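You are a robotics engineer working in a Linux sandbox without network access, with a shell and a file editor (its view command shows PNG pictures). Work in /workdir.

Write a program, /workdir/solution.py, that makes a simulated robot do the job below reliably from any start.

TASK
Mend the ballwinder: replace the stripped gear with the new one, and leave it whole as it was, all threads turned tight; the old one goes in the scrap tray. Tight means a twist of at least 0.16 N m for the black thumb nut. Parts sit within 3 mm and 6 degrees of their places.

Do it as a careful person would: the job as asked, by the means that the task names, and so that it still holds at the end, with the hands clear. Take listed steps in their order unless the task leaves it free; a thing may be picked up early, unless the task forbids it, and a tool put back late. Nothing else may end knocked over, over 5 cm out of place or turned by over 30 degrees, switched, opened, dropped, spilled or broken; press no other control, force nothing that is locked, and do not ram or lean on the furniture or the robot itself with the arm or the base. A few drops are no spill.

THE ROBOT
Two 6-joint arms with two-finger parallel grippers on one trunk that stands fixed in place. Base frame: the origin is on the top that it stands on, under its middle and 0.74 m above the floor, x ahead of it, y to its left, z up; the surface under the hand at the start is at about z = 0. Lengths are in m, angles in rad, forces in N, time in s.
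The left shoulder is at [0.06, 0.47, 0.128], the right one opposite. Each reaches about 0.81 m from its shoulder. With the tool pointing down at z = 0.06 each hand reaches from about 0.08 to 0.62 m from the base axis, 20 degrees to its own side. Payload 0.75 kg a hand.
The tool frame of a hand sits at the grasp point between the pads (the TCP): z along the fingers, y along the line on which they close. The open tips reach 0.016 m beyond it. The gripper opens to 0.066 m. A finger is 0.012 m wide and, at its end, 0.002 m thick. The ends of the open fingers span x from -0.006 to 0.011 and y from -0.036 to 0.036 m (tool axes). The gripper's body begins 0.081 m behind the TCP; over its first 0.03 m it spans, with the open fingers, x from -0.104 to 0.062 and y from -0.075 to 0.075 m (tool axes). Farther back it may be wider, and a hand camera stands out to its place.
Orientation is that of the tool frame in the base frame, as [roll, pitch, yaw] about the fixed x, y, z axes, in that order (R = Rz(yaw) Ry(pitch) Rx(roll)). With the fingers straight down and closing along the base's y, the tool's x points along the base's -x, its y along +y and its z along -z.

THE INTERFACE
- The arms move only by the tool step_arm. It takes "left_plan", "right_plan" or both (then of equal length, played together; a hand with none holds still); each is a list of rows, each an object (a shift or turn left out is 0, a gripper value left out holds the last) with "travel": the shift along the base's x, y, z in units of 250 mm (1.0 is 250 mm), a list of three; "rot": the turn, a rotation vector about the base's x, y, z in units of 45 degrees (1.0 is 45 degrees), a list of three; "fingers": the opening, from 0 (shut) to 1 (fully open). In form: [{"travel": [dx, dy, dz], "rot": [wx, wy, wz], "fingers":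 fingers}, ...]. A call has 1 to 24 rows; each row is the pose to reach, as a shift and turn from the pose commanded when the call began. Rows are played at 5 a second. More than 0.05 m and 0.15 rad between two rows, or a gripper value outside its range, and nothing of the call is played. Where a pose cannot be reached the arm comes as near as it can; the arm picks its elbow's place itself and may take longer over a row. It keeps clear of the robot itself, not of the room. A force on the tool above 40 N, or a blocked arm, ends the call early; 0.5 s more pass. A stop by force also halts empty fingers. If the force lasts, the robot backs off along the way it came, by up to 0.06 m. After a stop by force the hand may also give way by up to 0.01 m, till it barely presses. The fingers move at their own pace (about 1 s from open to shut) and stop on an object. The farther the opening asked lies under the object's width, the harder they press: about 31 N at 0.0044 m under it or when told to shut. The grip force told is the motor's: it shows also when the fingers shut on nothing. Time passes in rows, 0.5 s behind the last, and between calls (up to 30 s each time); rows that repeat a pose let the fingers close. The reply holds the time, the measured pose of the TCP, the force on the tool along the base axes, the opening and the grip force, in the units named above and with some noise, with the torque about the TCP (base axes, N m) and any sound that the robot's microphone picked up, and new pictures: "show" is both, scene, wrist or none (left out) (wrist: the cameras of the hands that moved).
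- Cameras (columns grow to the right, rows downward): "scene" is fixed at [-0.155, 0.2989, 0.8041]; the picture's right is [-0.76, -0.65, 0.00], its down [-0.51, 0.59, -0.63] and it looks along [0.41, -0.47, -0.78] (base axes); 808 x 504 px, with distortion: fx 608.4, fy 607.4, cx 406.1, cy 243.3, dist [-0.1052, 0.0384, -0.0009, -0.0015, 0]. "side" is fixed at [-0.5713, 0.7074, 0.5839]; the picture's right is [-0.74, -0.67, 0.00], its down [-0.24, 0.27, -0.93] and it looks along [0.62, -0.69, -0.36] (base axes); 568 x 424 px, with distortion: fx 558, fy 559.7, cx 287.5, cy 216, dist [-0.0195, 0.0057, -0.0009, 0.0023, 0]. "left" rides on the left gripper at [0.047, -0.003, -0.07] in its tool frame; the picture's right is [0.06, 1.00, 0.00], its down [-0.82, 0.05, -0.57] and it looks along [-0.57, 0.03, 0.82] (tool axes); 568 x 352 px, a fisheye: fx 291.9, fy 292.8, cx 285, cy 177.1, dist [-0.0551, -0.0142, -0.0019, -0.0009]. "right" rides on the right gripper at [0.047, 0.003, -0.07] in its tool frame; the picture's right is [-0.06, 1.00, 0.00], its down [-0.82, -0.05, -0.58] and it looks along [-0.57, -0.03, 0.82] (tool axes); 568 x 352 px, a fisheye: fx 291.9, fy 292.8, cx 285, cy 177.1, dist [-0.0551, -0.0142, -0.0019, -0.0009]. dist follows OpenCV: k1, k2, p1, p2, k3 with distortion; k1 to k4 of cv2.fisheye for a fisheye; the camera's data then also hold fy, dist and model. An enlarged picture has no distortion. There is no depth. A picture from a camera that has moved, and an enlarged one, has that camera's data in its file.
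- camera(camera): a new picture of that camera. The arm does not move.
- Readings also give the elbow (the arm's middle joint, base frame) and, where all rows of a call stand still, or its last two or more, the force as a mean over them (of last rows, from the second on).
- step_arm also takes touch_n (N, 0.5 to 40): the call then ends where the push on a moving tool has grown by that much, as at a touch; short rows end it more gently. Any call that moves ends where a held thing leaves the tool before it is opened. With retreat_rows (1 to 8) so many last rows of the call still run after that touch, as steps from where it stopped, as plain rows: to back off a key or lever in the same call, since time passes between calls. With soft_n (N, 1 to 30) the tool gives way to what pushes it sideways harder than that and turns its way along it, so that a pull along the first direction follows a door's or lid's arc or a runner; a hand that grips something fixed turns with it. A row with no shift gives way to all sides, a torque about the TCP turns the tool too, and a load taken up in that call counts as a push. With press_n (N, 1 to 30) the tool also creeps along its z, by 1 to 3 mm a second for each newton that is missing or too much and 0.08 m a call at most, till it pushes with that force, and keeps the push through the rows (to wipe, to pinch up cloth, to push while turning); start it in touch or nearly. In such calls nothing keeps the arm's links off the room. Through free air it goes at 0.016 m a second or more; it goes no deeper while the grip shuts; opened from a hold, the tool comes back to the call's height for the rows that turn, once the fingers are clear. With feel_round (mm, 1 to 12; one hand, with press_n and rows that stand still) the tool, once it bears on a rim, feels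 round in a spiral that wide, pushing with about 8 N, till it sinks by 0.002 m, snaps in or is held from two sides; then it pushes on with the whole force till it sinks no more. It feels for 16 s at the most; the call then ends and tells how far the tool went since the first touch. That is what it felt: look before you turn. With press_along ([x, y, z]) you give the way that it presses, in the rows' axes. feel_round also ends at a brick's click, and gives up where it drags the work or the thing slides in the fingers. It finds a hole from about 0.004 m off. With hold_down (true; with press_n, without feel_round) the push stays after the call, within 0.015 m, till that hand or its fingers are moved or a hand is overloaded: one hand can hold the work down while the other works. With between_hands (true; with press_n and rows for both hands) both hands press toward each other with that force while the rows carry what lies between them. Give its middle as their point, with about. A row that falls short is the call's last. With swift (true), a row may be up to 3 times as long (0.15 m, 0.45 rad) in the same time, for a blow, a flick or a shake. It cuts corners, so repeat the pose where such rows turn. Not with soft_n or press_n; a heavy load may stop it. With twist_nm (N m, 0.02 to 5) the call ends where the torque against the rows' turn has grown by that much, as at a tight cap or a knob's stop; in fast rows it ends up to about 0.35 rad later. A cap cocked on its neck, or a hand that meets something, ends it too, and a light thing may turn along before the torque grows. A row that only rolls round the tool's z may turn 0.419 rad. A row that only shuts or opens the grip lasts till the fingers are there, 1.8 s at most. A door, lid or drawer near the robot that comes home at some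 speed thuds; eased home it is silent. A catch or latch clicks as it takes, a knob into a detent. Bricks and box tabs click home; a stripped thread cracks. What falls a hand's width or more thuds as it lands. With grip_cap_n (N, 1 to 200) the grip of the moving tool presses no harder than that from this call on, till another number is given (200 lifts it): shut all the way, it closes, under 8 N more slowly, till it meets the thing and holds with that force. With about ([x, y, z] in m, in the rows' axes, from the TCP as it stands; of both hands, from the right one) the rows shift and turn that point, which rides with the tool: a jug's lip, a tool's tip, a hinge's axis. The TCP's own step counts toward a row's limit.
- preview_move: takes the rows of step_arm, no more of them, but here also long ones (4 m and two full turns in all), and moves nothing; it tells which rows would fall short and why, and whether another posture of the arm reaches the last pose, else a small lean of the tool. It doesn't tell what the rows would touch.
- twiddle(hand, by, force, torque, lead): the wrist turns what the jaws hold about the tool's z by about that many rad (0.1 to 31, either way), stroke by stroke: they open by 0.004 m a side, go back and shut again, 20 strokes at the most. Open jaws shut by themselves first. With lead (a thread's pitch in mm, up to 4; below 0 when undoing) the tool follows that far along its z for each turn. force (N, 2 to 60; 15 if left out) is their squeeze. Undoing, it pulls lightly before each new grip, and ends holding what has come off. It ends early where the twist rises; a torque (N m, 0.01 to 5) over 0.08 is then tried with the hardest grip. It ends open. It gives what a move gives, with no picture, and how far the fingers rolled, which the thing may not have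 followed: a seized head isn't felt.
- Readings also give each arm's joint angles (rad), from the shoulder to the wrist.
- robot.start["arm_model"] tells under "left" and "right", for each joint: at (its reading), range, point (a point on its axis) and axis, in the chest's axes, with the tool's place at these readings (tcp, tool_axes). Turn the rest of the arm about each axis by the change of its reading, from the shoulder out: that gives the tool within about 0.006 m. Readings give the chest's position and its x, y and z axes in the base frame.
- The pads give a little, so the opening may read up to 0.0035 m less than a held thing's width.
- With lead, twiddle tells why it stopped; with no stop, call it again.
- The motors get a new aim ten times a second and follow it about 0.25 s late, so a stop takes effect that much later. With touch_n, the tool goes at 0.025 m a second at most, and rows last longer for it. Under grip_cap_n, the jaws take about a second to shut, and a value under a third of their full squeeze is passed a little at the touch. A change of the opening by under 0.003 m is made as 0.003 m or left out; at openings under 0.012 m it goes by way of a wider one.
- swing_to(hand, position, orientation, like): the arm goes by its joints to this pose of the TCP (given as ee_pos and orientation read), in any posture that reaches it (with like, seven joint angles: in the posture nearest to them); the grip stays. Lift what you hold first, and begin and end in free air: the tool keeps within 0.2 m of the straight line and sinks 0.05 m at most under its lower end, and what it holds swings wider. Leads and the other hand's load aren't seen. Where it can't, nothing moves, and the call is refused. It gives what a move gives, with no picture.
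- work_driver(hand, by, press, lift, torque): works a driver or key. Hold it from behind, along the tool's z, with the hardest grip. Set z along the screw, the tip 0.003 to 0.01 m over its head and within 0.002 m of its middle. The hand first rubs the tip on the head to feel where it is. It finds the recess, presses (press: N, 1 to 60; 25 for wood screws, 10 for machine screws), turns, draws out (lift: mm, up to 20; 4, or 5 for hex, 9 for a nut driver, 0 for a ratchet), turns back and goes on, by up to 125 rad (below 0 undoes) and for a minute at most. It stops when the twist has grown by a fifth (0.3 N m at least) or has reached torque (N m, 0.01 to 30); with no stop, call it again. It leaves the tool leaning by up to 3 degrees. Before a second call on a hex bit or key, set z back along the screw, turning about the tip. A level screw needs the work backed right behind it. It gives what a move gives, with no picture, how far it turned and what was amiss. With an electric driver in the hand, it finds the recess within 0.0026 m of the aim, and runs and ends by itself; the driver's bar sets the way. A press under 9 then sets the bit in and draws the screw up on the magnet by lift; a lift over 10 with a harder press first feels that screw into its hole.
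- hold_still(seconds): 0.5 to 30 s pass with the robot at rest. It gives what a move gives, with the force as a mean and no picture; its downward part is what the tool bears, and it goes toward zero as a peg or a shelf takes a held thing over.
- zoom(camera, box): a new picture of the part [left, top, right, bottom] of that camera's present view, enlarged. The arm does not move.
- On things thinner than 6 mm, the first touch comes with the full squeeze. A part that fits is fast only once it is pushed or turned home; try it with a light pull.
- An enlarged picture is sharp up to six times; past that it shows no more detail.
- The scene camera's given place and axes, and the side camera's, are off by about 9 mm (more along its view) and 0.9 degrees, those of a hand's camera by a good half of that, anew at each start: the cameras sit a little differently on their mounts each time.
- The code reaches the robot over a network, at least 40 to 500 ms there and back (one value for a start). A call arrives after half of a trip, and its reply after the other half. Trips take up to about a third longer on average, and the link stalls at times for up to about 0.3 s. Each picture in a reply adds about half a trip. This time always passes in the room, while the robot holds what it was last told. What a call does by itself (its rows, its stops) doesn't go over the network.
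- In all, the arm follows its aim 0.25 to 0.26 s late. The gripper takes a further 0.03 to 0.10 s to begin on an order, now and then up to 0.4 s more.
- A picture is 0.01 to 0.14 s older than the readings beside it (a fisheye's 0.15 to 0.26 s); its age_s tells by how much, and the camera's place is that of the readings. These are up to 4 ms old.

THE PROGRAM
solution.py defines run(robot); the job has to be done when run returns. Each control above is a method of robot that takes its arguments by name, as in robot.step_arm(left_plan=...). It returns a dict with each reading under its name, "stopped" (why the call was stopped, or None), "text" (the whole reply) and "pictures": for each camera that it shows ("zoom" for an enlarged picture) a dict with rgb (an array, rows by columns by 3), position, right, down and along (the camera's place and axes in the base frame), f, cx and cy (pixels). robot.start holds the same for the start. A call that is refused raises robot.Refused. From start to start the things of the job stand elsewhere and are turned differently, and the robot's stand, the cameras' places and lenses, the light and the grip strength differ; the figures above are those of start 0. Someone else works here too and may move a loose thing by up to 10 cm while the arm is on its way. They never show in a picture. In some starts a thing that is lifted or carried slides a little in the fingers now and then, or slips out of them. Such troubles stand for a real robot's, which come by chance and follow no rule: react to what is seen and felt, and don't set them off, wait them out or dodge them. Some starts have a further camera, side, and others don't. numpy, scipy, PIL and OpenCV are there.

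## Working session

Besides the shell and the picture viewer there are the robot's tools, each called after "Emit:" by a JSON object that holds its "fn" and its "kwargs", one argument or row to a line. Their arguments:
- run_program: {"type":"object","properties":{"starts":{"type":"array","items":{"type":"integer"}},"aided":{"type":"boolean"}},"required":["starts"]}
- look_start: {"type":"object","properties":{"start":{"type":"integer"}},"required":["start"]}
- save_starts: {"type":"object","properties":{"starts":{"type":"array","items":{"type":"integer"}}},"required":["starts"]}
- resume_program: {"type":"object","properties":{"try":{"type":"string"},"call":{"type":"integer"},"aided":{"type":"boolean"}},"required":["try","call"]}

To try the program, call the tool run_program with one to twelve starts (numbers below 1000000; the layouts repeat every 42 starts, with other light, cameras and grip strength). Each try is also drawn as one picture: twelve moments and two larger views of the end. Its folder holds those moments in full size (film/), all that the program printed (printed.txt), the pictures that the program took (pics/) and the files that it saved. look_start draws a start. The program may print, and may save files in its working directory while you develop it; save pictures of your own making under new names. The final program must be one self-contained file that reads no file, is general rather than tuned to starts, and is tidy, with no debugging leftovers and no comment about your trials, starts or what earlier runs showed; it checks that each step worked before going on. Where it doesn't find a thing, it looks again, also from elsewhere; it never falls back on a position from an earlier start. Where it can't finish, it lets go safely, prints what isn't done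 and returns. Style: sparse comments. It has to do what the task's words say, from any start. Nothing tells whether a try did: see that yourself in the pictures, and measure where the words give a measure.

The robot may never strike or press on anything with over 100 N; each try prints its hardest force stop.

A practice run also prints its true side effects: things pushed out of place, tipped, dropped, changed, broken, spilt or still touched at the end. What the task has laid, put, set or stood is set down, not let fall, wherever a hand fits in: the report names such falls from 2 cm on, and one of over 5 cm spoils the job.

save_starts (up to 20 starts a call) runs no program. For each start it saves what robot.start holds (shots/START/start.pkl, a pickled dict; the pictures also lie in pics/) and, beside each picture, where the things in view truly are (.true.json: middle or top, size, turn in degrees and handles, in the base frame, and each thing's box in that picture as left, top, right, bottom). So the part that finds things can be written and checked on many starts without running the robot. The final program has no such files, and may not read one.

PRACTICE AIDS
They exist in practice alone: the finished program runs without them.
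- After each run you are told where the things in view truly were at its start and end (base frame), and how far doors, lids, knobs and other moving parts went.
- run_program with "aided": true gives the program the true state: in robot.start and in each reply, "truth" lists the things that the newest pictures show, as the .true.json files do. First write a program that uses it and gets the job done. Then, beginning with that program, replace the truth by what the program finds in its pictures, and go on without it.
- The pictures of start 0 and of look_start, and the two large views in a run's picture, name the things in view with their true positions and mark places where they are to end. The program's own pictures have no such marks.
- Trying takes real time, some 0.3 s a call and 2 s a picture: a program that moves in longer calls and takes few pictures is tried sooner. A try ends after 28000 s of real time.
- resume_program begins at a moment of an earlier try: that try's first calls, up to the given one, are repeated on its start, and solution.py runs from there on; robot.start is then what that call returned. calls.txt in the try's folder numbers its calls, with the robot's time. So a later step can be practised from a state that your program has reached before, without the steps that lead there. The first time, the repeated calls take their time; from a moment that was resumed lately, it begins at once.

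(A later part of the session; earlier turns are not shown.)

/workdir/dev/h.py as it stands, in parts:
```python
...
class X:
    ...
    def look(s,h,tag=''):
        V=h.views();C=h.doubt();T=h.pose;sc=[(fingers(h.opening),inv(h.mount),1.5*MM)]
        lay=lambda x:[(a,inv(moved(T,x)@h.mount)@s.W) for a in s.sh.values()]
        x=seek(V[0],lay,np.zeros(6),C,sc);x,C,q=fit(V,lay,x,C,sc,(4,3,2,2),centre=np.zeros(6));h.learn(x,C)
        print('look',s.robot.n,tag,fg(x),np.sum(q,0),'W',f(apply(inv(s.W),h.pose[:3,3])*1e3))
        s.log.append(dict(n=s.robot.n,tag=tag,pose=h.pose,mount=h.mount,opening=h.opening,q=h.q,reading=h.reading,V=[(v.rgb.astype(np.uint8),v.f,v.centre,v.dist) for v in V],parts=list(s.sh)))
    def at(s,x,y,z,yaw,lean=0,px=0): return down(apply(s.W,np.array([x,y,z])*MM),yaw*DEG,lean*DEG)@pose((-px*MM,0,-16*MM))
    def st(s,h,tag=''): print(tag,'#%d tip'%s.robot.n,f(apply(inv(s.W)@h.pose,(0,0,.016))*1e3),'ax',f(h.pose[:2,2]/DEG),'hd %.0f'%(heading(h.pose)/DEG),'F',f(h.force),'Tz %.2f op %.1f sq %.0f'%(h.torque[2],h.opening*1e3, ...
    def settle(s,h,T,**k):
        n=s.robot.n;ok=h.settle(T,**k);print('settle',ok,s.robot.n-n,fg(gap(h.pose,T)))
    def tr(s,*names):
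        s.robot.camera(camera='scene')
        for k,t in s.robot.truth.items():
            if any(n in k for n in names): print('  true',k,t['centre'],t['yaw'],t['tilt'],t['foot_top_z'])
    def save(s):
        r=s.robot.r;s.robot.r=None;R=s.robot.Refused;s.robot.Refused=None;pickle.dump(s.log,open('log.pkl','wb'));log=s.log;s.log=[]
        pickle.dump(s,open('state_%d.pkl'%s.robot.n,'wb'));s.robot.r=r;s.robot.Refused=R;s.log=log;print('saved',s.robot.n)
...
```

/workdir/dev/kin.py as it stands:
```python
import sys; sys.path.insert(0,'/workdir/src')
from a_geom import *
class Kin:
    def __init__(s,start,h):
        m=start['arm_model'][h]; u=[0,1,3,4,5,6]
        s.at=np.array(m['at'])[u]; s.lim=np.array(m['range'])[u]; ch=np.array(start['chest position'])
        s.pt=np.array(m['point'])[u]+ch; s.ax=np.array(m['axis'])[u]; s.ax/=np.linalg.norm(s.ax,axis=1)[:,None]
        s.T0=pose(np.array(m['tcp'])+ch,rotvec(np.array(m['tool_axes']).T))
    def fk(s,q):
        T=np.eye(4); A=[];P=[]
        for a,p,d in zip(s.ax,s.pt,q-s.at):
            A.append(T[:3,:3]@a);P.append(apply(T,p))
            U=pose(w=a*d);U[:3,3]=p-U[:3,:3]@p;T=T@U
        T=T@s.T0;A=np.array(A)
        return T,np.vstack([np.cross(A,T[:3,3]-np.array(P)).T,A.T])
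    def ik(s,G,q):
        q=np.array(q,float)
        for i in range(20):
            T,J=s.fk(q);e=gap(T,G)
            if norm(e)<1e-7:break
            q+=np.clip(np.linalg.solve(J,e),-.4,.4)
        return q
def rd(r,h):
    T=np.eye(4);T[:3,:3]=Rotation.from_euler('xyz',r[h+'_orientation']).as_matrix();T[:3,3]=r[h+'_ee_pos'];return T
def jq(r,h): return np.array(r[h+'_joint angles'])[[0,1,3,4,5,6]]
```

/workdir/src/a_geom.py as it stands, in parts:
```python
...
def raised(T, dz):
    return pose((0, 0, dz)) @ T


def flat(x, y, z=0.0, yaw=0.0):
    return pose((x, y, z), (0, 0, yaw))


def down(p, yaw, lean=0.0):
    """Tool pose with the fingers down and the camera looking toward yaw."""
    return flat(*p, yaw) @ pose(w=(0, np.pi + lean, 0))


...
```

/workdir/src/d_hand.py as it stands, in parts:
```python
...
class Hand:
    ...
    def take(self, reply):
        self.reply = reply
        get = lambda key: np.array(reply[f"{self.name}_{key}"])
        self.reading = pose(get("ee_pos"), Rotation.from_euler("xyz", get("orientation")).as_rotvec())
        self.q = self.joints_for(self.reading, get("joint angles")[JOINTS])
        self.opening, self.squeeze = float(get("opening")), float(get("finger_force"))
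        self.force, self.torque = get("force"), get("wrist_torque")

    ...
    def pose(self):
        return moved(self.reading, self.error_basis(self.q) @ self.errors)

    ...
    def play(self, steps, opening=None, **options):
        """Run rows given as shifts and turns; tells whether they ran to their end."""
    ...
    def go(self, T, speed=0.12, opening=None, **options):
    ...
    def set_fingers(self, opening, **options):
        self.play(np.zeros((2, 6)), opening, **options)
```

```bash
cd /workdir && cat dev/draw.py dev/wind.py dev/mont.py; cat runs/007_start0/printed.txt | head -80; cat runs/007_start0/calls.txt | head -50
```

```text
import sys; sys.path.insert(0,'/workdir/src')
from b_view import *
def draw(view,items,screens=(),s=2,col=(0,255,255),im=None,text=None):
    if im is None: im=cv2.resize((255*(view.rgb[:,:,::-1]/255)**.8).astype(np.uint8),None,fx=s,fy=s,interpolation=cv2.INTER_CUBIC)
    for i,(sh,T) in enumerate(items):
        P,D=visible_edges(sh,T,[*screens,*[(a,b,0) for a,b in items[:i]+items[i+1:]]])
        for u in view.project(apply(T,P)):
            cv2.circle(im,tuple(int(v) for v in np.round(((u+.5)*s-.5))),1 if s>2 else 0,col,-1)
    if text: cv2.putText(im,text,(3,14),0,.5,(0,255,255),1)
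    return im
def mont(ims,cols,out):
    H=max(i.shape[0] for i in ims);W=max(i.shape[1] for i in ims);M=np.zeros((-(-len(ims)//cols)*H,cols*W,3),np.uint8)
    for k,im in enumerate(ims): M[k//cols*H:k//cols*H+im.shape[0],k%cols*W:k%cols*W+im.shape[1]]=im
    cv2.imwrite(out,M)
def bundle(obs,build,d,dsig,reaches=(4,3,2,2,2),tone='tone',least=.35):
    """obs: list of dict(views,x,sigma,layout(x,shapes),screens); build(d,o)->shapes. Schur fit of dims d."""
    d=np.array(d,float);d0=d.copy()
    for reach in reaches:
        S=np.diag(np.array(dsig,float)**-2.*np.ones(len(d)));b=S@(d0-d);keep=[];cache={};res=[]
        for o in obs:
            rows=[];x=o['x']
            for v in o['views']:
                k=getattr(v,'key',None)
                if k not in cache: cache[k]=[build(d+e,k) for e in np.r_[np.zeros((1,len(d))),np.eye(len(d))*1e-4]]
                shs=cache[k];items=o['layout'](x,shs[0]);nud=[o['layout'](x+e,shs[0]) for e in np.eye(len(x))*1e-5]
                for i,(sh,T) in enumerate(items):
                    eye=inv(T)[:3,3];PA,DA=sh.edges(eye);seen=~sh.hides(eye,PA,-.15*MM)
                    for sc,Q,g in [*o.get('screens',[]),*[(a,c,0) for a,c in items[:i]+items[i+1:]]]:
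                        Q=inv(Q);seen&=~sc.hides(Q[:3,3],apply(Q@T,PA),g)
                    uv,n=edge_pixels(v,T,PA,DA);m=seen&v.shows(uv)
                    if not m.any(): continue
                    uv,n=uv[m],n[m]
                    J=[((v.project(apply(e[i][1],PA[m]))-uv)*n).sum(1)*1e5 for e in nud]
                    for s2 in shs[1:]:
                        a,T2=o['layout'](x,s2)[i];P2=a.edges(eye)[0]
                        J.append(((v.project(apply(T2,P2[m]))-uv)*n).sum(1)*1e4 if len(P2)==len(PA) else np.zeros(m.sum()))
                    rows.append(np.c_[np.transpose(J),np.transpose(find_edges(v,tone,uv,n,reach,least))])
            R=np.vstack(rows);Jx,Jd,off,w=R[:,:len(x)],R[:,len(x):-2],R[:,-2],R[:,-1];res.append(off[w>0])
            w=.25*w/(1+(off/max(reach/2,1))**2)**2;pr=np.diag(np.array(o['sigma'])**-2.)
            A=Jx.T@(Jx*w[:,None])+pr;B=Jx.T@(Jd*w[:,None]);g=Jx.T@(w*off)+pr@(o.get('centre',x)-x);Ai=np.linalg.inv(A)
            S+=Jd.T@(Jd*w[:,None])-B.T@Ai@B;b+=Jd.T@(w*off)-B.T@Ai@g;keep.append((Ai,B,g))
        dd=np.linalg.solve(S,b);d+=dd
        for o,(Ai,B,g) in zip(obs,keep): o['x']=o['x']+Ai@(g-B@dd)
    print('median res',np.median(abs(np.concatenate(res))))
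    return d,np.sqrt(np.diag(np.linalg.inv(S)))
from kin import *; from draw import *; from c_shapes import *; import pickle,json
np.set_printoptions(precision=2,suppress=True,linewidth=200)
D=dict(zl=3,bx=116.6,by=44.8,zt=17,px=114,py=14,rn=12.3,zn=59.6,rh=3,ch=19,cz1=62,cf=24.2,cz2=67,c0=16.3,c1=12.9,cz3=137.5,kr=10,kz=70,ka=7,kl=50,kn=8.2,ky=43,rp=8)
S=dict(px=.3,py=.3)
def build(d,k=None):
    g=type('g',(),dict(zip(D,d)))
    base=Shape(2).box(-118,118,-46,46,0,g.zl).box(-g.bx,g.bx,-g.by,g.by,g.zl,g.zt).drum(g.zt,39,g.rp,x=100,rims=(0,)).drum(g.zt,39,g.rp,x=-100,rims=(0,))
    for x,r in ((-47,39),(9,23),(41,15)): base.solid([(x+r*np.cos(a),r*np.sin(a),z) for z in (17,28) for a in np.arange(20)*np.pi/10])
    pl=Shape().box(-g.px,g.px,-g.py,g.py,39,45)
    nut=Shape()
    for x in (-100,100): nut.drum(45,g.zn,g.rn,x=x).ring(g.zn,g.rh,x)
    cone=Shape().drum(49,g.cz1,g.ch,x=41,rims=(0,)).drum(g.cz1,g.cz2,g.cf,x=41).drum(g.cz2,g.cz3,g.c0,g.c1,x=41,rims=(1,))
    cr=Shape().drum(49,g.kz,g.kr,x=-47).box(-47-g.ka,-47+g.ka,-g.kl,0,g.kz-5,g.kz-.1).drum(g.kz,94,g.kn,x=-47,y=-g.ky,rims=())
    return [base,pl,nut,cone,cr]
d=np.array(list(D.values()),float);shs=build(d);obs=[]
rim=Shape(3).box(-117.5,117.5,-45.5,45.5,0,17)
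for run,W in (('005_start0',flat(.14,.05,0,-np.pi/2)),('005_start8',flat(.11,-.05,0,np.pi/2))):
  st,log=pickle.load(open(f'/workdir/runs/{run}/log.pkl','rb'))
  for h in ('right','left'):
    v=View(st['pictures'][h]);M0=inv(rd(st,h))@v.stated;M=find_mount([v],.066,M0);x=np.zeros(6)
    for i,l in enumerate(log):
        if l['h']!=h or 'pic' not in l or i%84<10: continue
        v=View(l['pic']);T=v.stated@inv(M0);sc=[(fingers(.066),inv(M),1.5*MM)];sig=[10*MM]*3+[4*DEG]*3
        cam=lambda x,T=T,M=M,W=W:inv(moved(T,x)@M)@W
        x,C,q=fit([v],lambda x:[(rim,cam(x))],x,sig,sc,(30,20,12,6),'green',.2,np.zeros(6))
        lay=lambda x,shs,cam=cam:[(s,cam(x)) for s in shs]
        x=seek(v,lambda x:lay(x,shs),x,[6*MM]*3+[2*DEG]*3,sc)
        x,C,q=fit([v],lambda x:lay(x,shs),x,sig,sc,(3,2,2),centre=np.zeros(6))
        q=np.array(q)
        if q[:2,0].sum()<.5*q[:2,1].sum() or q[:2,0].sum()<100: print('bad',run,i,q.T.ravel());x=np.zeros(6);continue
        obs.append(dict(views=[v]+[View(z) for z in l.get('zooms',[])],x=x,sigma=sig,centre=np.zeros(6),layout=lay,screens=sc,tag=(run,h,i),q=jq(l['r'],h),T=T,r=l['r']))
d,e=bundle(obs[::1],build,d,[S.get(k,3) for k in D],(4,3,2,2));print({k:(round(a,2),round(b,2)) for k,a,b in zip(D,d.tolist(),e.tolist())})
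for o in obs:
    if o['tag'][2]%84<25 or o['tag'][2]%84%10==9: print(o['tag'][0][-1],o['tag'][2],' '.join('%.1f'%a for a in o['x']/([MM]*3+[DEG]*3)),end=' | ')
pickle.dump([{k:o[k] for k in ('x','tag','q','T','r')} for o in obs],open('obs.pkl','wb'))
shs=build(d)
mont([draw(o['views'][0],o['layout'](o['x'],shs),o['screens'],s=1.5) for o in [obs[k] for k in (0,3,12,28)]],2,'a.png')
import sys,cv2,numpy as np,os
# usage: mont.py out cols height files...
out,cols,H=sys.argv[1],int(sys.argv[2]),int(sys.argv[3]); ims=[]
for f in sys.argv[4:]:
    im=cv2.imread(f)
    if im is None: print('missing',f); continue
    s=H/im.shape[0]; im=cv2.resize(im,None,fx=s,fy=s,interpolation=cv2.INTER_AREA if s<1 else cv2.INTER_CUBIC)
    cv2.putText(im,os.path.basename(f)[:-4],(3,14),0,.5,(0,255,255),1); ims.append(im)
W=max(i.shape[1] for i in ims); rows=(len(ims)+cols-1)//cols
M=np.zeros((rows*H,cols*W,3),np.uint8)
for k,im in enumerate(ims): M[k//cols*H:k//cols*H+im.shape[0],k%cols*W:k%cols*W+im.shape[1]]=im[:H]
cv2.imwrite(out,M)
look 5  [8.7 -2.7 4.0 -2.5 -2.2 0.5] [2591 3452] W [152.7 39.0 225.0]
look 9  [-1.5 0.2 -0.6 0.1 0.2 0.0] [1672 2012] W [38.7 -1.9 165.5]
settle True 4 [-0.5 -0.1 -0.3 0.1 0.2 0.2]
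look 16  [-0.3 -0.4 -0.3 0.2 0.0 0.1] [1300 1664] W [38.2 0.4 126.0]
settle True 0 [-0.4 0.2 -0.0 -0.1 0.2 0.1]
shut #17 tip [38.3 0.6 110.0] ax [0.2 0.2] hd 90 F [-0.7 -3.1 0.6] Tz 0.04 op 26.4 sq 31
look 20  [-0.7 0.0 -0.1 -0.0 -0.3 -0.1] [ 963 1309] W [38.3 -0.1 125.9]
pull #21 tip [38.7 -0.2 110.9] ax [0.4 -0.0] hd 90 F [-1.1 -5.3 -4.3] Tz -0.05 op 26.4 sq 31
pull #22 tip [39.7 -0.1 110.7] ax [0.3 -0.7] hd 90 F [-1.8 -6.8 -13.4] Tz -0.04 op 26.4 sq 31
pull #23 tip [41.2 -0.7 111.5] ax [0.2 -1.4] hd 90 F [-2.0 -6.9 -18.6] Tz 0.00 op 26.4 sq 31
pull #24 tip [41.4 -0.4 114.7] ax [0.2 -1.7] hd 90 F [-2.2 -9.7 -20.6] Tz -0.04 op 26.4 sq 30
pull #25 tip [40.8 -0.4 119.0] ax [0.1 -1.7] hd 90 F [-2.0 -9.2 -21.1] Tz -0.02 op 26.4 sq 31
pull #26 tip [40.7 -0.4 123.6] ax [0.1 -1.8] hd 90 F [-1.9 -8.5 -20.0] Tz 0.01 op 26.4 sq 31
pull #27 tip [41.0 -0.6 126.4] ax [0.1 -2.1] hd 90 F [-1.4 -8.3 -22.3] Tz -0.04 op 26.4 sq 31
pull #28 tip [40.1 -0.6 132.2] ax [0.1 -1.9] hd 90 F [-1.9 -10.0 -22.5] Tz 0.00 op 26.4 sq 31
   #29 step_arm: heard: pop
pull #29 tip [37.0 0.1 141.9] ax [0.2 -1.1] hd 90 F [0.0 2.2 -3.2] Tz 0.01 op 26.4 sq 30
pull #30 tip [36.2 0.3 148.3] ax [0.2 -1.0] hd 90 F [0.0 0.9 -3.0] Tz 0.04 op 26.4 sq 31
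look 33  [0.5 0.1 0.3 0.0 0.1 -0.0] [ 295 1397] W [36.0 0.9 164.9]
  true spindle pinion [0.14, -0.008, 0.035] -75.0 0 [0.007, 0.063]
  true winding cone [0.141, 0.008, 0.132] -90.0 8 [0.084, 0.181]
  true ballwinder base [0.14, 0.033, 0.029] -90.0 0 [0.0, 0.057]
saved 35
1 3.6 s step_arm
2 7.0 s step_arm
3 8.1 s hold_still
4 8.1 s camera
5 8.2 s zoom
6 10.5 s step_arm
7 11.6 s hold_still
8 11.6 s camera
9 11.7 s zoom
10 13.7 s step_arm
11 14.5 s step_arm
12 15.5 s step_arm
13 16.3 s step_arm
14 17.3 s hold_still
15 17.4 s camera
16 17.5 s zoom
17 19.3 s step_arm
18 20.4 s hold_still
19 20.4 s camera
20 20.5 s zoom
21 21.5 s step_arm
22 22.3 s step_arm
23 23.1 s step_arm
24 23.8 s step_arm
25 24.6 s step_arm
26 25.4 s step_arm
27 26.2 s step_arm
28 26.9 s step_arm
29 27.7 s step_arm
30 28.5 s step_arm
31 29.6 s hold_still
32 29.6 s camera
33 29.7 s zoom
34 30.0 s camera
35 30.1 s zoom
```

View /workdir/runs/007_start0/film.png

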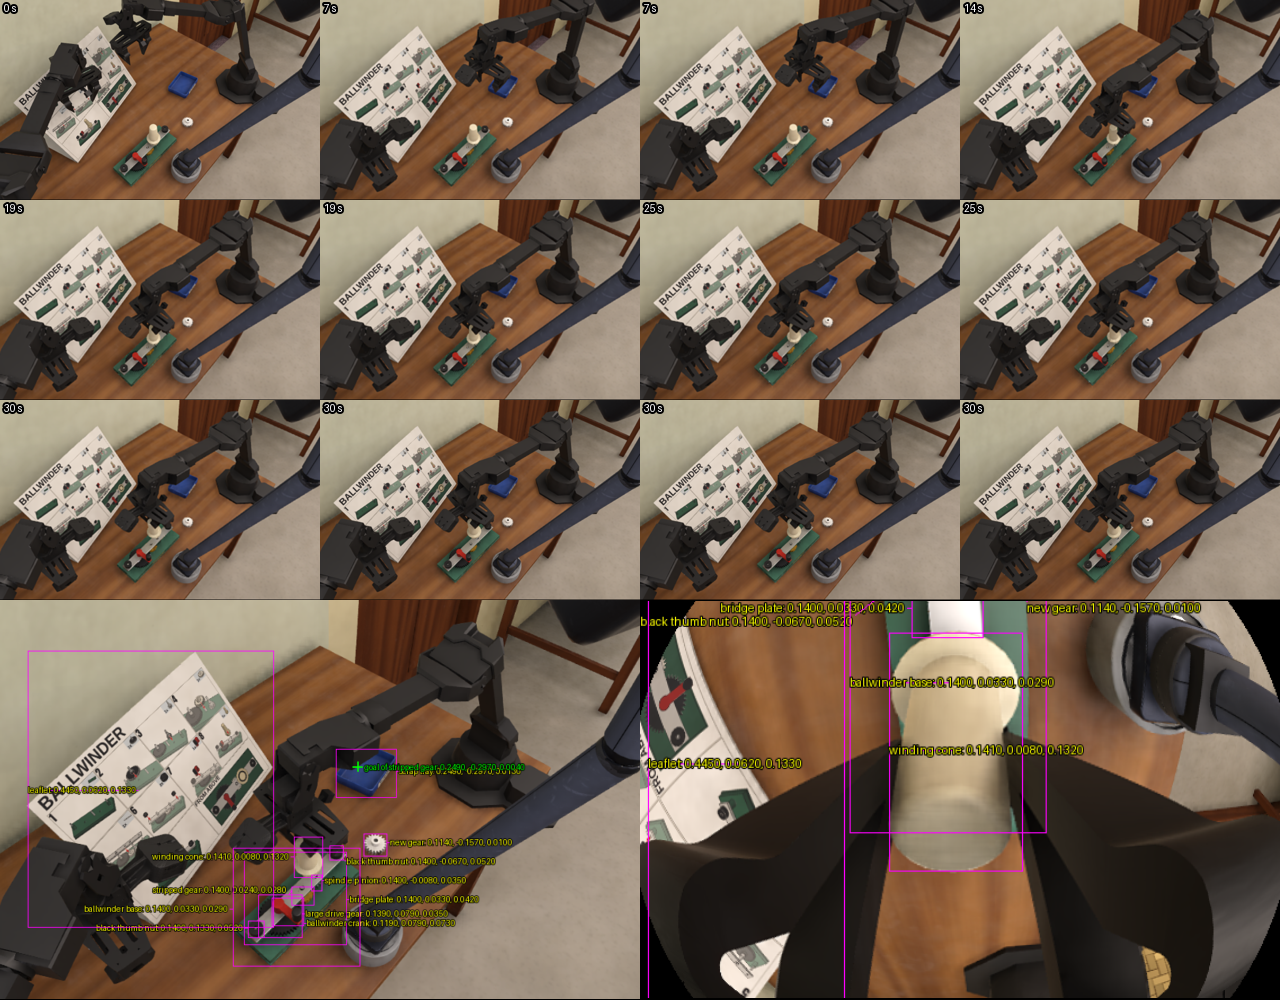

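```bash
cd /workdir/runs/007_start0/pics && python3 /workdir/dev/mont.py /workdir/dev/a.png 3 568 040_zoom.png 037_zoom.png 010_zoom.png && cat /workdir/shots/0/pics/000_scene.true.json | head -c 3000
```

```text
{"time_s": 0.0, "things": [{"name": "large drive gear", "centre": [0.14, 0.097, 0.035], "size": [0.071, 0.071, 0.056], "yaw": -90.0, "tilt": 0, "foot_top_z": [0.007, 0.063], "box": [316, 379, 373, 435]}, {"name": "spindle pinion", "centre": [0.14, 0.009, 0.035], "size": [0.023, 0.023, 0.056], "yaw": -90.0, "tilt": 0, "foot_top_z": [0.007, 0.063], "box": [388, 364, 398, 374]}, {"name": "new gear", "centre": [0.114, -0.157, 0.01], "size": [0.039, 0.039, 0.02], "yaw": -24.0, "tilt": 0, "foot_top_z": [0.0, 0.02], "box": [459, 295, 488, 323]}, {"name": "bridge plate", "centre": [0.14, 0.05, 0.042], "size": [0.228, 0.028, 0.006], "yaw": -90.0, "tilt": 0, "foot_top_z": [0.039, 0.045], "box": [298, 325, 430, 444]}, {"name": "black thumb nut", "centre": [0.14, 0.15, 0.052], "size": [0.025, 0.025, 0.015], "yaw": -90.0, "tilt": 0, "foot_top_z": [0.045, 0.06], "box": [303, 414, 323, 436]}, {"name": "black thumb nut", "centre": [0.14, -0.05, 0.052], "size": [0.025, 0.025, 0.015], "yaw": -90.0, "tilt": 0, "foot_top_z": [0.045, 0.06], "box": [408, 317, 425, 336]}, {"name": "ballwinder crank", "centre": [0.119, 0.097, 0.073], "size": [0.02, 0.062, 0.048], "yaw": -90.0, "tilt": 0, "foot_top_z": [0.049, 0.097], "box": [334, 385, 373, 420]}, {"name": "winding cone", "centre": [0.14, 0.009, 0.094], "size": [0.048, 0.048, 0.09], "yaw": -90.0, "tilt": 0, "foot_top_z": [0.049, 0.139], "box": [370, 313, 405, 368]}, {"name": "stripped gear", "centre": [0.14, 0.041, 0.028], "size": [0.039, 0.039, 0.02], "yaw": -90.0, "tilt": 0, "foot_top_z": [0.018, 0.038], "box": [368, 373, 388, 394]},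 {"name": "scrap tray", "top": [0.249, -0.297, 0.004], "size": [0.114, 0.084], "yaw": -79.0}, {"name": "leaflet", "centre": [0.445, 0.062, 0.133], "size": [0.42, 0.193, 0.265], "yaw": -74.0, "tilt": 0, "foot_top_z": [0.0, 0.265], "box": [35, 64, 345, 413]}, {"name": "ballwinder base", "centre": [0.14, 0.05, 0.029], "size": [0.236, 0.092, 0.057], "yaw": -90.0, "tilt": 0, "foot_top_z": [0.0, 0.057], "box": [284, 315, 447, 471]}, {"name": "scrap tray", "centre": [0.249, -0.297, 0.013], "size": [0.12, 0.09, 0.025], "yaw": -79.0, "tilt": 0, "foot_top_z": [0.0, 0.025], "box": [424, 180, 500, 249]}]}
```

View /workdir/dev/a.png

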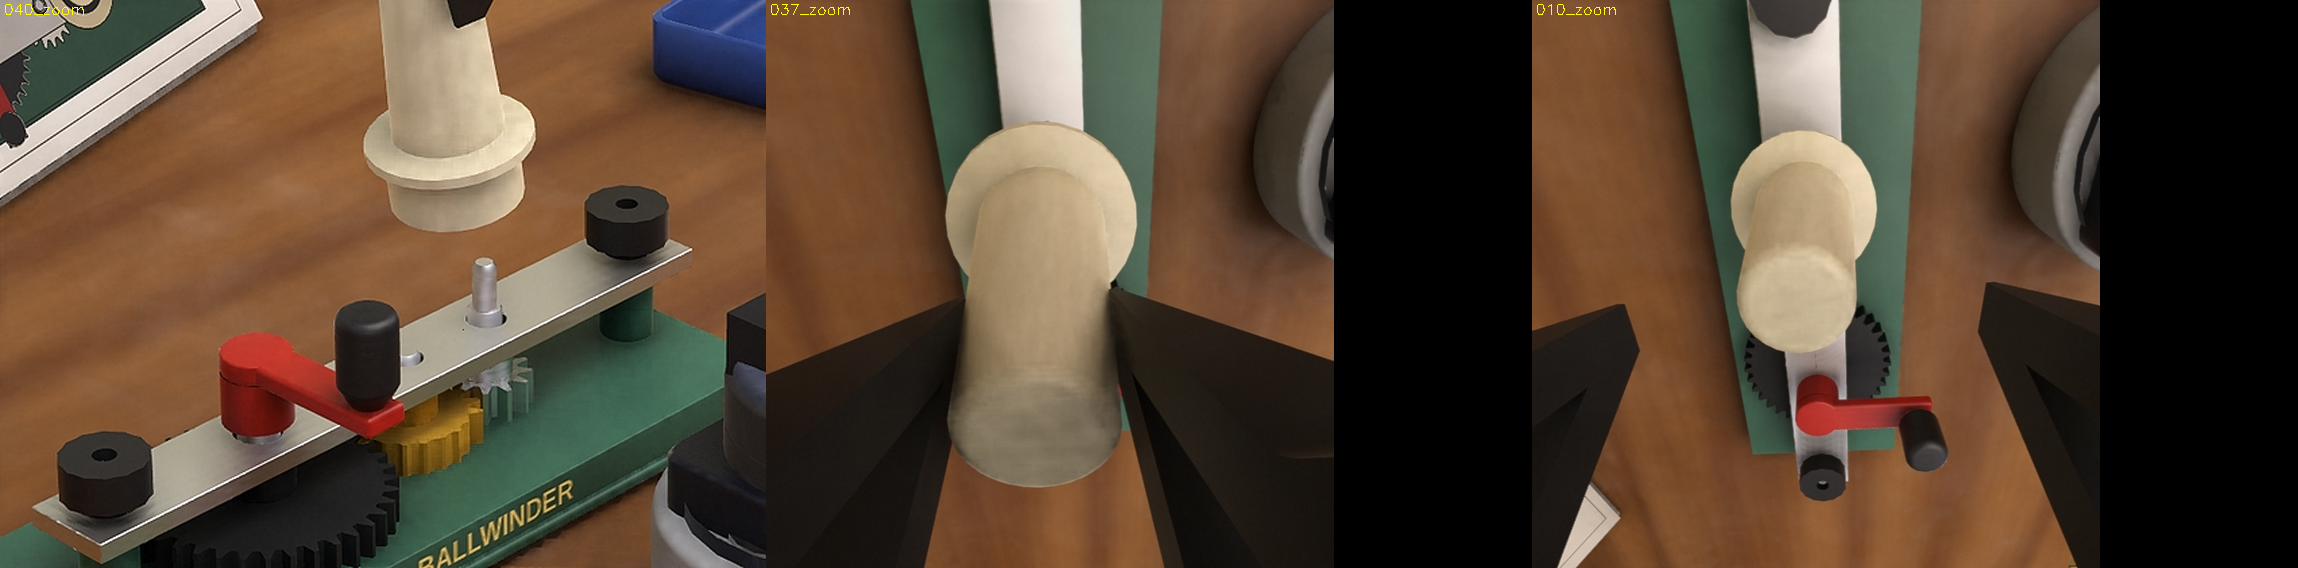

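```bash
cd /workdir && cat > solution.py <<'E'
import sys; sys.path.insert(0,'/workdir/dev')
from h import *
def run(robot):
    s=X(robot,flat(.14,.05,0,-np.pi/2));L,R=s.H['left'],s.H['right']
    L.go(down((.17,.22,.22),-np.pi/2));R.go(down((.17,-.12,.22),np.pi/2));s.look(R);s.look(L)
    L.go(s.at(-109,30,60,-90,25,px=3),opening=0);s.look(L)
    s.settle(L,s.at(-109,30,25,-90,25,px=3),across=.002,height=.002,turn=.03);s.st(L,'above')
    for i in range(4):
        L.play([[0,0,-.005,0,0,0]]);s.st(L,'push')
    R.go(s.at(41,0,155,90,px=3));s.look(R);s.settle(R,s.at(41,0,110,90,px=3));s.look(R);s.settle(R,s.at(41,0,110,90,px=3))
    R.set_fingers(0);s.st(R,'shut');s.save()
    L.play(np.zeros((8,6)),press_n=12,hold_down=True,press_along=[0,0,-1]);s.st(L,'hold')
    del s.sh['cone']
    for i in range(12):
        R.play([[0,0,.005,0,0,0]]);s.st(R,'pull');L.take(R.reply);s.st(L,'    L')
        if R.pose[2,3]>.15: break
    s.tr('cone','pinion','base')
    L.go(raised(L.pose,.08));s.st(L,'up')
    R.go(down((.24,-.12,.16),np.pi/2));R.go(down((.24,-.12,.09),np.pi/2));s.st(R,'over')
    R.go(down((.24,-.12,.06),np.pi/2),touch_n=5,speed=.015);s.st(R,'touch');R.set_fingers(.045);s.st(R,'open');R.go(raised(R.pose,.08));s.tr('cone')
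    R.go(down((.2,-.2,.2),np.pi/2))
    L.go(s.at(-100,0,85,-90),opening=.04);s.look(L);s.settle(L,s.at(-100,0,48,-90));s.look(L);s.settle(L,s.at(-100,0,48,-90));s.save()
    s.st(L,'pre')
    L.take(s.robot.twiddle(hand='left',by=-12,lead=-1));s.st(L,'tw');s.tr('nut','base');s.look(L)
    L.take(s.robot.twiddle(hand='left',by=-31,lead=-1));s.st(L,'tw');s.tr('nut','base');s.look(L);s.save()
E
```

```text
(no output)
```

Emit:
{"fn": "run_program", "kwargs": {
  "starts": [0],
  "aided": true
}}

```text
start 0: the program ran to its end; ended at 233 s after 97 calls; force stops 1, the hardest at 40 N; side effects: none; picture: runs/008_start0/film.png
truly, at the start (base frame, m): large drive gear middle [0.14, 0.097, 0.035], turned -90.0 degrees; spindle pinion middle [0.14, 0.009, 0.035], turned -90.0 degrees; new gear middle [0.114, -0.157, 0.01], turned -24.0 degrees; bridge plate middle [0.14, 0.05, 0.042], turned -90.0 degrees; black thumb nut middle [0.14, 0.15, 0.052], turned -90.0 degrees; black thumb nut middle [0.14, -0.05, 0.052], turned -90.0 degrees; ballwinder crank middle [0.119, 0.097, 0.073], turned -90.0 degrees; winding cone middle [0.14, 0.009, 0.094], turned -90.0 degrees; stripped gear middle [0.14, 0.041, 0.028], turned -90.0 degrees; scrap tray top [0.249, -0.297, 0.004], turned -79.0 degrees; leaflet middle [0.445, 0.062, 0.133], turned -74.0 degrees; ballwinder base middle [0.14, 0.05, 0.029], turned -90.0 degrees; scrap tray middle [0.249, -0.297, 0.013], turned -79.0 degrees
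truly, at the end (base frame, m): large drive gear middle [0.131, 0.098, 0.035], turned -87.0 degrees; spindle pinion middle [0.136, 0.01, 0.035], turned -90.0 degrees; new gear middle [0.114, -0.157, 0.01], turned -24.0 degrees; bridge plate middle [0.134, 0.052, 0.042], turned -87.0 degrees; black thumb nut middle [0.128, 0.151, 0.056], turned -100.0 degrees; black thumb nut middle [0.14, -0.048, 0.052], turned -87.0 degrees; ballwinder crank middle [0.11, 0.097, 0.073], turned -87.0 degrees; winding cone middle [0.136, 0.01, 0.094], turned -90.0 degrees; stripped gear middle [0.134, 0.043, 0.028], turned -87.0 degrees; scrap tray top [0.249, -0.297, 0.004], turned -79.0 degrees; ballwinder base middle [0.134, 0.052, 0.029], turned -87.0 degrees; scrap tray middle [0.249, -0.297, 0.013], turned -79.0 degrees; leaflet middle [0.445, 0.062, 0.133], turned -74.0 degrees
63 step_arm: stops so far: 1, the hardest at 40 N
  true winding cone [0.138, 0.009, 0.094] -93.0 2 [0.049, 0.14]
   #65 step_arm: stops so far: 1, the hardest at 40 N
   #66 step_arm: stops so far: 1, the hardest at 40 N
   #67 hold_still: stops so far: 1, the hardest at 40 N
look 69  [5.6 -1.0 -1.9 -0.2 -0.3 -1.0] [ 581 1993] W [-96.5 6.8 101.4]
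   #70 step_arm: stops so far: 1, the hardest at 40 N
   #71 step_arm: stops so far: 1, the hardest at 40 N
   #72 step_arm: stops so far: 1, the hardest at 40 N
   #73 step_arm: stops so far: 1, the hardest at 40 N
   #74 step_arm: stops so far: 1, the hardest at 40 N
   #75 step_arm: stops so far: 1, the hardest at 40 N
   #76 step_arm: stops so far: 1, the hardest at 40 N
   #77 step_arm: stops so far: 1, the hardest at 40 N
   #78 step_arm: stops so far: 1, the hardest at 40 N
settle True 9 [-0.2 -0.4 0.5 -0.1 0.2 -0.1]
   #79 hold_still: stops so far: 1, the hardest at 40 N
look 81  [2.2 -0.0 -2.3 0.4 -0.2 -0.5] [ 588 1651] W [-100.3 1.7 61.5]
   #82 step_arm: stops so far: 1, the hardest at 40 N
   #83 step_arm: stops so far: 1, the hardest at 40 N
   #84 step_arm: stops so far: 1, the hardest at 40 N
   #85 step_arm: stops so far: 1, the hardest at 40 N
   #86 step_arm: stops so far: 1, the hardest at 40 N
   #87 step_arm: stops so far: 1, the hardest at 40 N
settle True 6 [-0.2 -0.5 -0.2 0.1 0.1 -0.0]
saved 87
pre #87 tip [-100.5 0.2 48.2] ax [0.1 -0.1] hd -90 F [1.8 -2.7 0.8] Tz -0.05 op 40.0 sq 0
   #88 twiddle: stops so far: 1, the hardest at 40 N / fingers rolled: -12.008 / strokes: 5
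tw #88 tip [-98.6 -6.4 48.0] ax [-0.2 0.2] hd 54 F [1.0 -3.0 0.9] Tz -0.06 op 65.8 sq 0
  true black thumb nut1 [0.128, 0.151, 0.054] -120.0 0 [0.047, 0.062]
  true black thumb nut0 [0.14, -0.048, 0.052] -87.0 0 [0.045, 0.06]
  true ballwinder base [0.134, 0.052, 0.029] -87.0 0 [0.0, 0.057]
   #90 hold_still: stops so far: 1, the hardest at 40 N
look 92  [9.2 1.7 -2.3 0.5 0.8 -2.0] [506 890] W [-99.9 0.1 63.4]
   #93 twiddle: stops so far: 1, the hardest at 40 N / fingers rolled: -12.915 / strokes: 5
tw #93 tip [-102.2 -0.1 47.1] ax [-1.5 1.2] hd 79 F [-0.2 -1.8 0.4] Tz -0.06 op 65.8 sq 0
  true black thumb nut1 [0.128, 0.151, 0.056] -100.0 0 [0.049, 0.064]
  true black thumb nut0 [0.14, -0.048, 0.052] -87.0 0 [0.045, 0.06]
  true ballwinder base [0.134, 0.052, 0.029] -87.0 0 [0.0, 0.057]
   #95 hold_still: stops so far: 1, the hardest at 40 N
look 97  [1.6 -0.0 -0.3 -0.3 0.1 -0.7] [416 679] W [-101.5 0.4 63.3]
saved 97
```

```bash
cd /workdir && grep -v 'stops so far: 1, the hardest at 40 N$' runs/008_start0/printed.txt | head -60
```

```text
look 5  [9.0 -3.5 4.0 -2.4 -2.0 0.6] [2565 3361] W [173.4 38.4 225.6]
look 8  [8.0 3.4 2.9 3.9 -4.4 -4.1] [2598 3344] W [-171.6 38.8 227.9]
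look 12  [1.9 1.6 -2.5 -1.1 -0.2 -0.2] [286 389] W [-105.0 31.3 65.2]
settle True 6 [-1.8 0.7 -0.6 0.2 0.2 -0.6]
above #18 tip [-105.6 31.8 24.3] ax [-0.1 24.0] hd -89 F [5.9 -2.5 6.3] Tz 0.54 op 0.0 sq 23
push #19 tip [-105.3 31.2 23.9] ax [-0.4 23.8] hd -89 F [5.8 -1.4 14.8] Tz 0.74 op 0.0 sq 23
push #20 tip [-104.4 31.4 23.0] ax [-0.4 23.6] hd -90 F [5.1 -1.7 22.0] Tz 0.90 op 0.0 sq 23
push #21 tip [-102.9 31.0 21.4] ax [-0.7 23.1] hd -90 F [5.6 -0.5 30.7] Tz 1.05 op 0.0 sq 23
   #22 step_arm: stops so far: 1, the hardest at 40 N / stopped in row 1 (left hand): the force on the tool passed its limit at 40 N (the readings are from after the stop); the commanded pose is now the measured one
push #22 tip [-103.3 33.2 21.4] ax [-1.1 22.8] hd -90 F [-1.0 -0.2 0.9] Tz -0.04 op 0.0 sq 0
look 26  [2.4 1.2 -1.3 0.1 1.5 0.3] [1306 2282] W [60.8 9.9 173.5]
settle False 12 [-9.9 22.8 -47.5 1.0 -1.5 -0.5]
look 41  [0.1 0.0 -0.0 0.0 0.1 0.0] [1281 2282] W [60.8 10.0 173.5]
settle False 12 [-10.0 22.8 -47.5 1.0 -1.5 -0.5]
shut #54 tip [60.9 9.5 157.6] ax [-1.5 -1.0] hd 91 F [-1.0 -6.7 -2.1] Tz 0.00 op 0.0 sq 23
saved 54
hold #55 tip [-102.6 32.4 20.9] ax [-1.1 22.6] hd -90 F [-0.4 2.3 13.3] Tz 0.04 op 0.0 sq 0
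pull #56 tip [60.6 9.8 161.3] ax [-1.5 -0.9] hd 91 F [-0.9 -7.3 -2.9] Tz 0.03 op 0.0 sq 24
    L #56 tip [-102.6 32.4 20.9] ax [-1.1 22.6] hd -90 F [0.2 0.8 13.2] Tz 0.01 op 0.0 sq 0
  true spindle pinion [0.14, 0.009, 0.035] -93.0 2 [0.007, 0.064]
  true winding cone [0.138, 0.009, 0.094] -93.0 2 [0.049, 0.14]
  true ballwinder base [0.14, 0.05, 0.029] -90.0 0 [0.0, 0.057]
up #58 tip [-105.5 31.6 22.4] ax [-1.2 23.3] hd -90 F [1.3 -2.0 -3.7] Tz 0.07 op 0.0 sq 0
over #60 tip [169.2 98.7 79.8] ax [0.2 0.7] hd 90 F [0.0 0.8 2.0] Tz -0.02 op 0.0 sq 24
touch #61 tip [170.9 98.9 42.9] ax [-0.3 -0.4] hd 90 F [-0.7 -1.2 1.9] Tz -0.03 op 0.0 sq 24
open #62 tip [171.3 99.8 41.7] ax [0.0 -0.5] hd 90 F [1.8 2.4 2.1] Tz -0.03 op 44.4 sq 0
  true winding cone [0.138, 0.009, 0.094] -93.0 2 [0.049, 0.14]
look 69  [5.6 -1.0 -1.9 -0.2 -0.3 -1.0] [ 581 1993] W [-96.5 6.8 101.4]
settle True 9 [-0.2 -0.4 0.5 -0.1 0.2 -0.1]
look 81  [2.2 -0.0 -2.3 0.4 -0.2 -0.5] [ 588 1651] W [-100.3 1.7 61.5]
settle True 6 [-0.2 -0.5 -0.2 0.1 0.1 -0.0]
saved 87
pre #87 tip [-100.5 0.2 48.2] ax [0.1 -0.1] hd -90 F [1.8 -2.7 0.8] Tz -0.05 op 40.0 sq 0
   #88 twiddle: stops so far: 1, the hardest at 40 N / fingers rolled: -12.008 / strokes: 5
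tw #88 tip [-98.6 -6.4 48.0] ax [-0.2 0.2] hd 54 F [1.0 -3.0 0.9] Tz -0.06 op 65.8 sq 0
  true black thumb nut1 [0.128, 0.151, 0.054] -120.0 0 [0.047, 0.062]
  true black thumb nut0 [0.14, -0.048, 0.052] -87.0 0 [0.045, 0.06]
  true ballwinder base [0.134, 0.052, 0.029] -87.0 0 [0.0, 0.057]
look 92  [9.2 1.7 -2.3 0.5 0.8 -2.0] [506 890] W [-99.9 0.1 63.4]
   #93 twiddle: stops so far: 1, the hardest at 40 N / fingers rolled: -12.915 / strokes: 5
tw #93 tip [-102.2 -0.1 47.1] ax [-1.5 1.2] hd 79 F [-0.2 -1.8 0.4] Tz -0.06 op 65.8 sq 0
  true black thumb nut1 [0.128, 0.151, 0.056] -100.0 0 [0.049, 0.064]
  true black thumb nut0 [0.14, -0.048, 0.052] -87.0 0 [0.045, 0.06]
  true ballwinder base [0.134, 0.052, 0.029] -87.0 0 [0.0, 0.057]
look 97  [1.6 -0.0 -0.3 -0.3 0.1 -0.7] [416 679] W [-101.5 0.4 63.3]
saved 97
```

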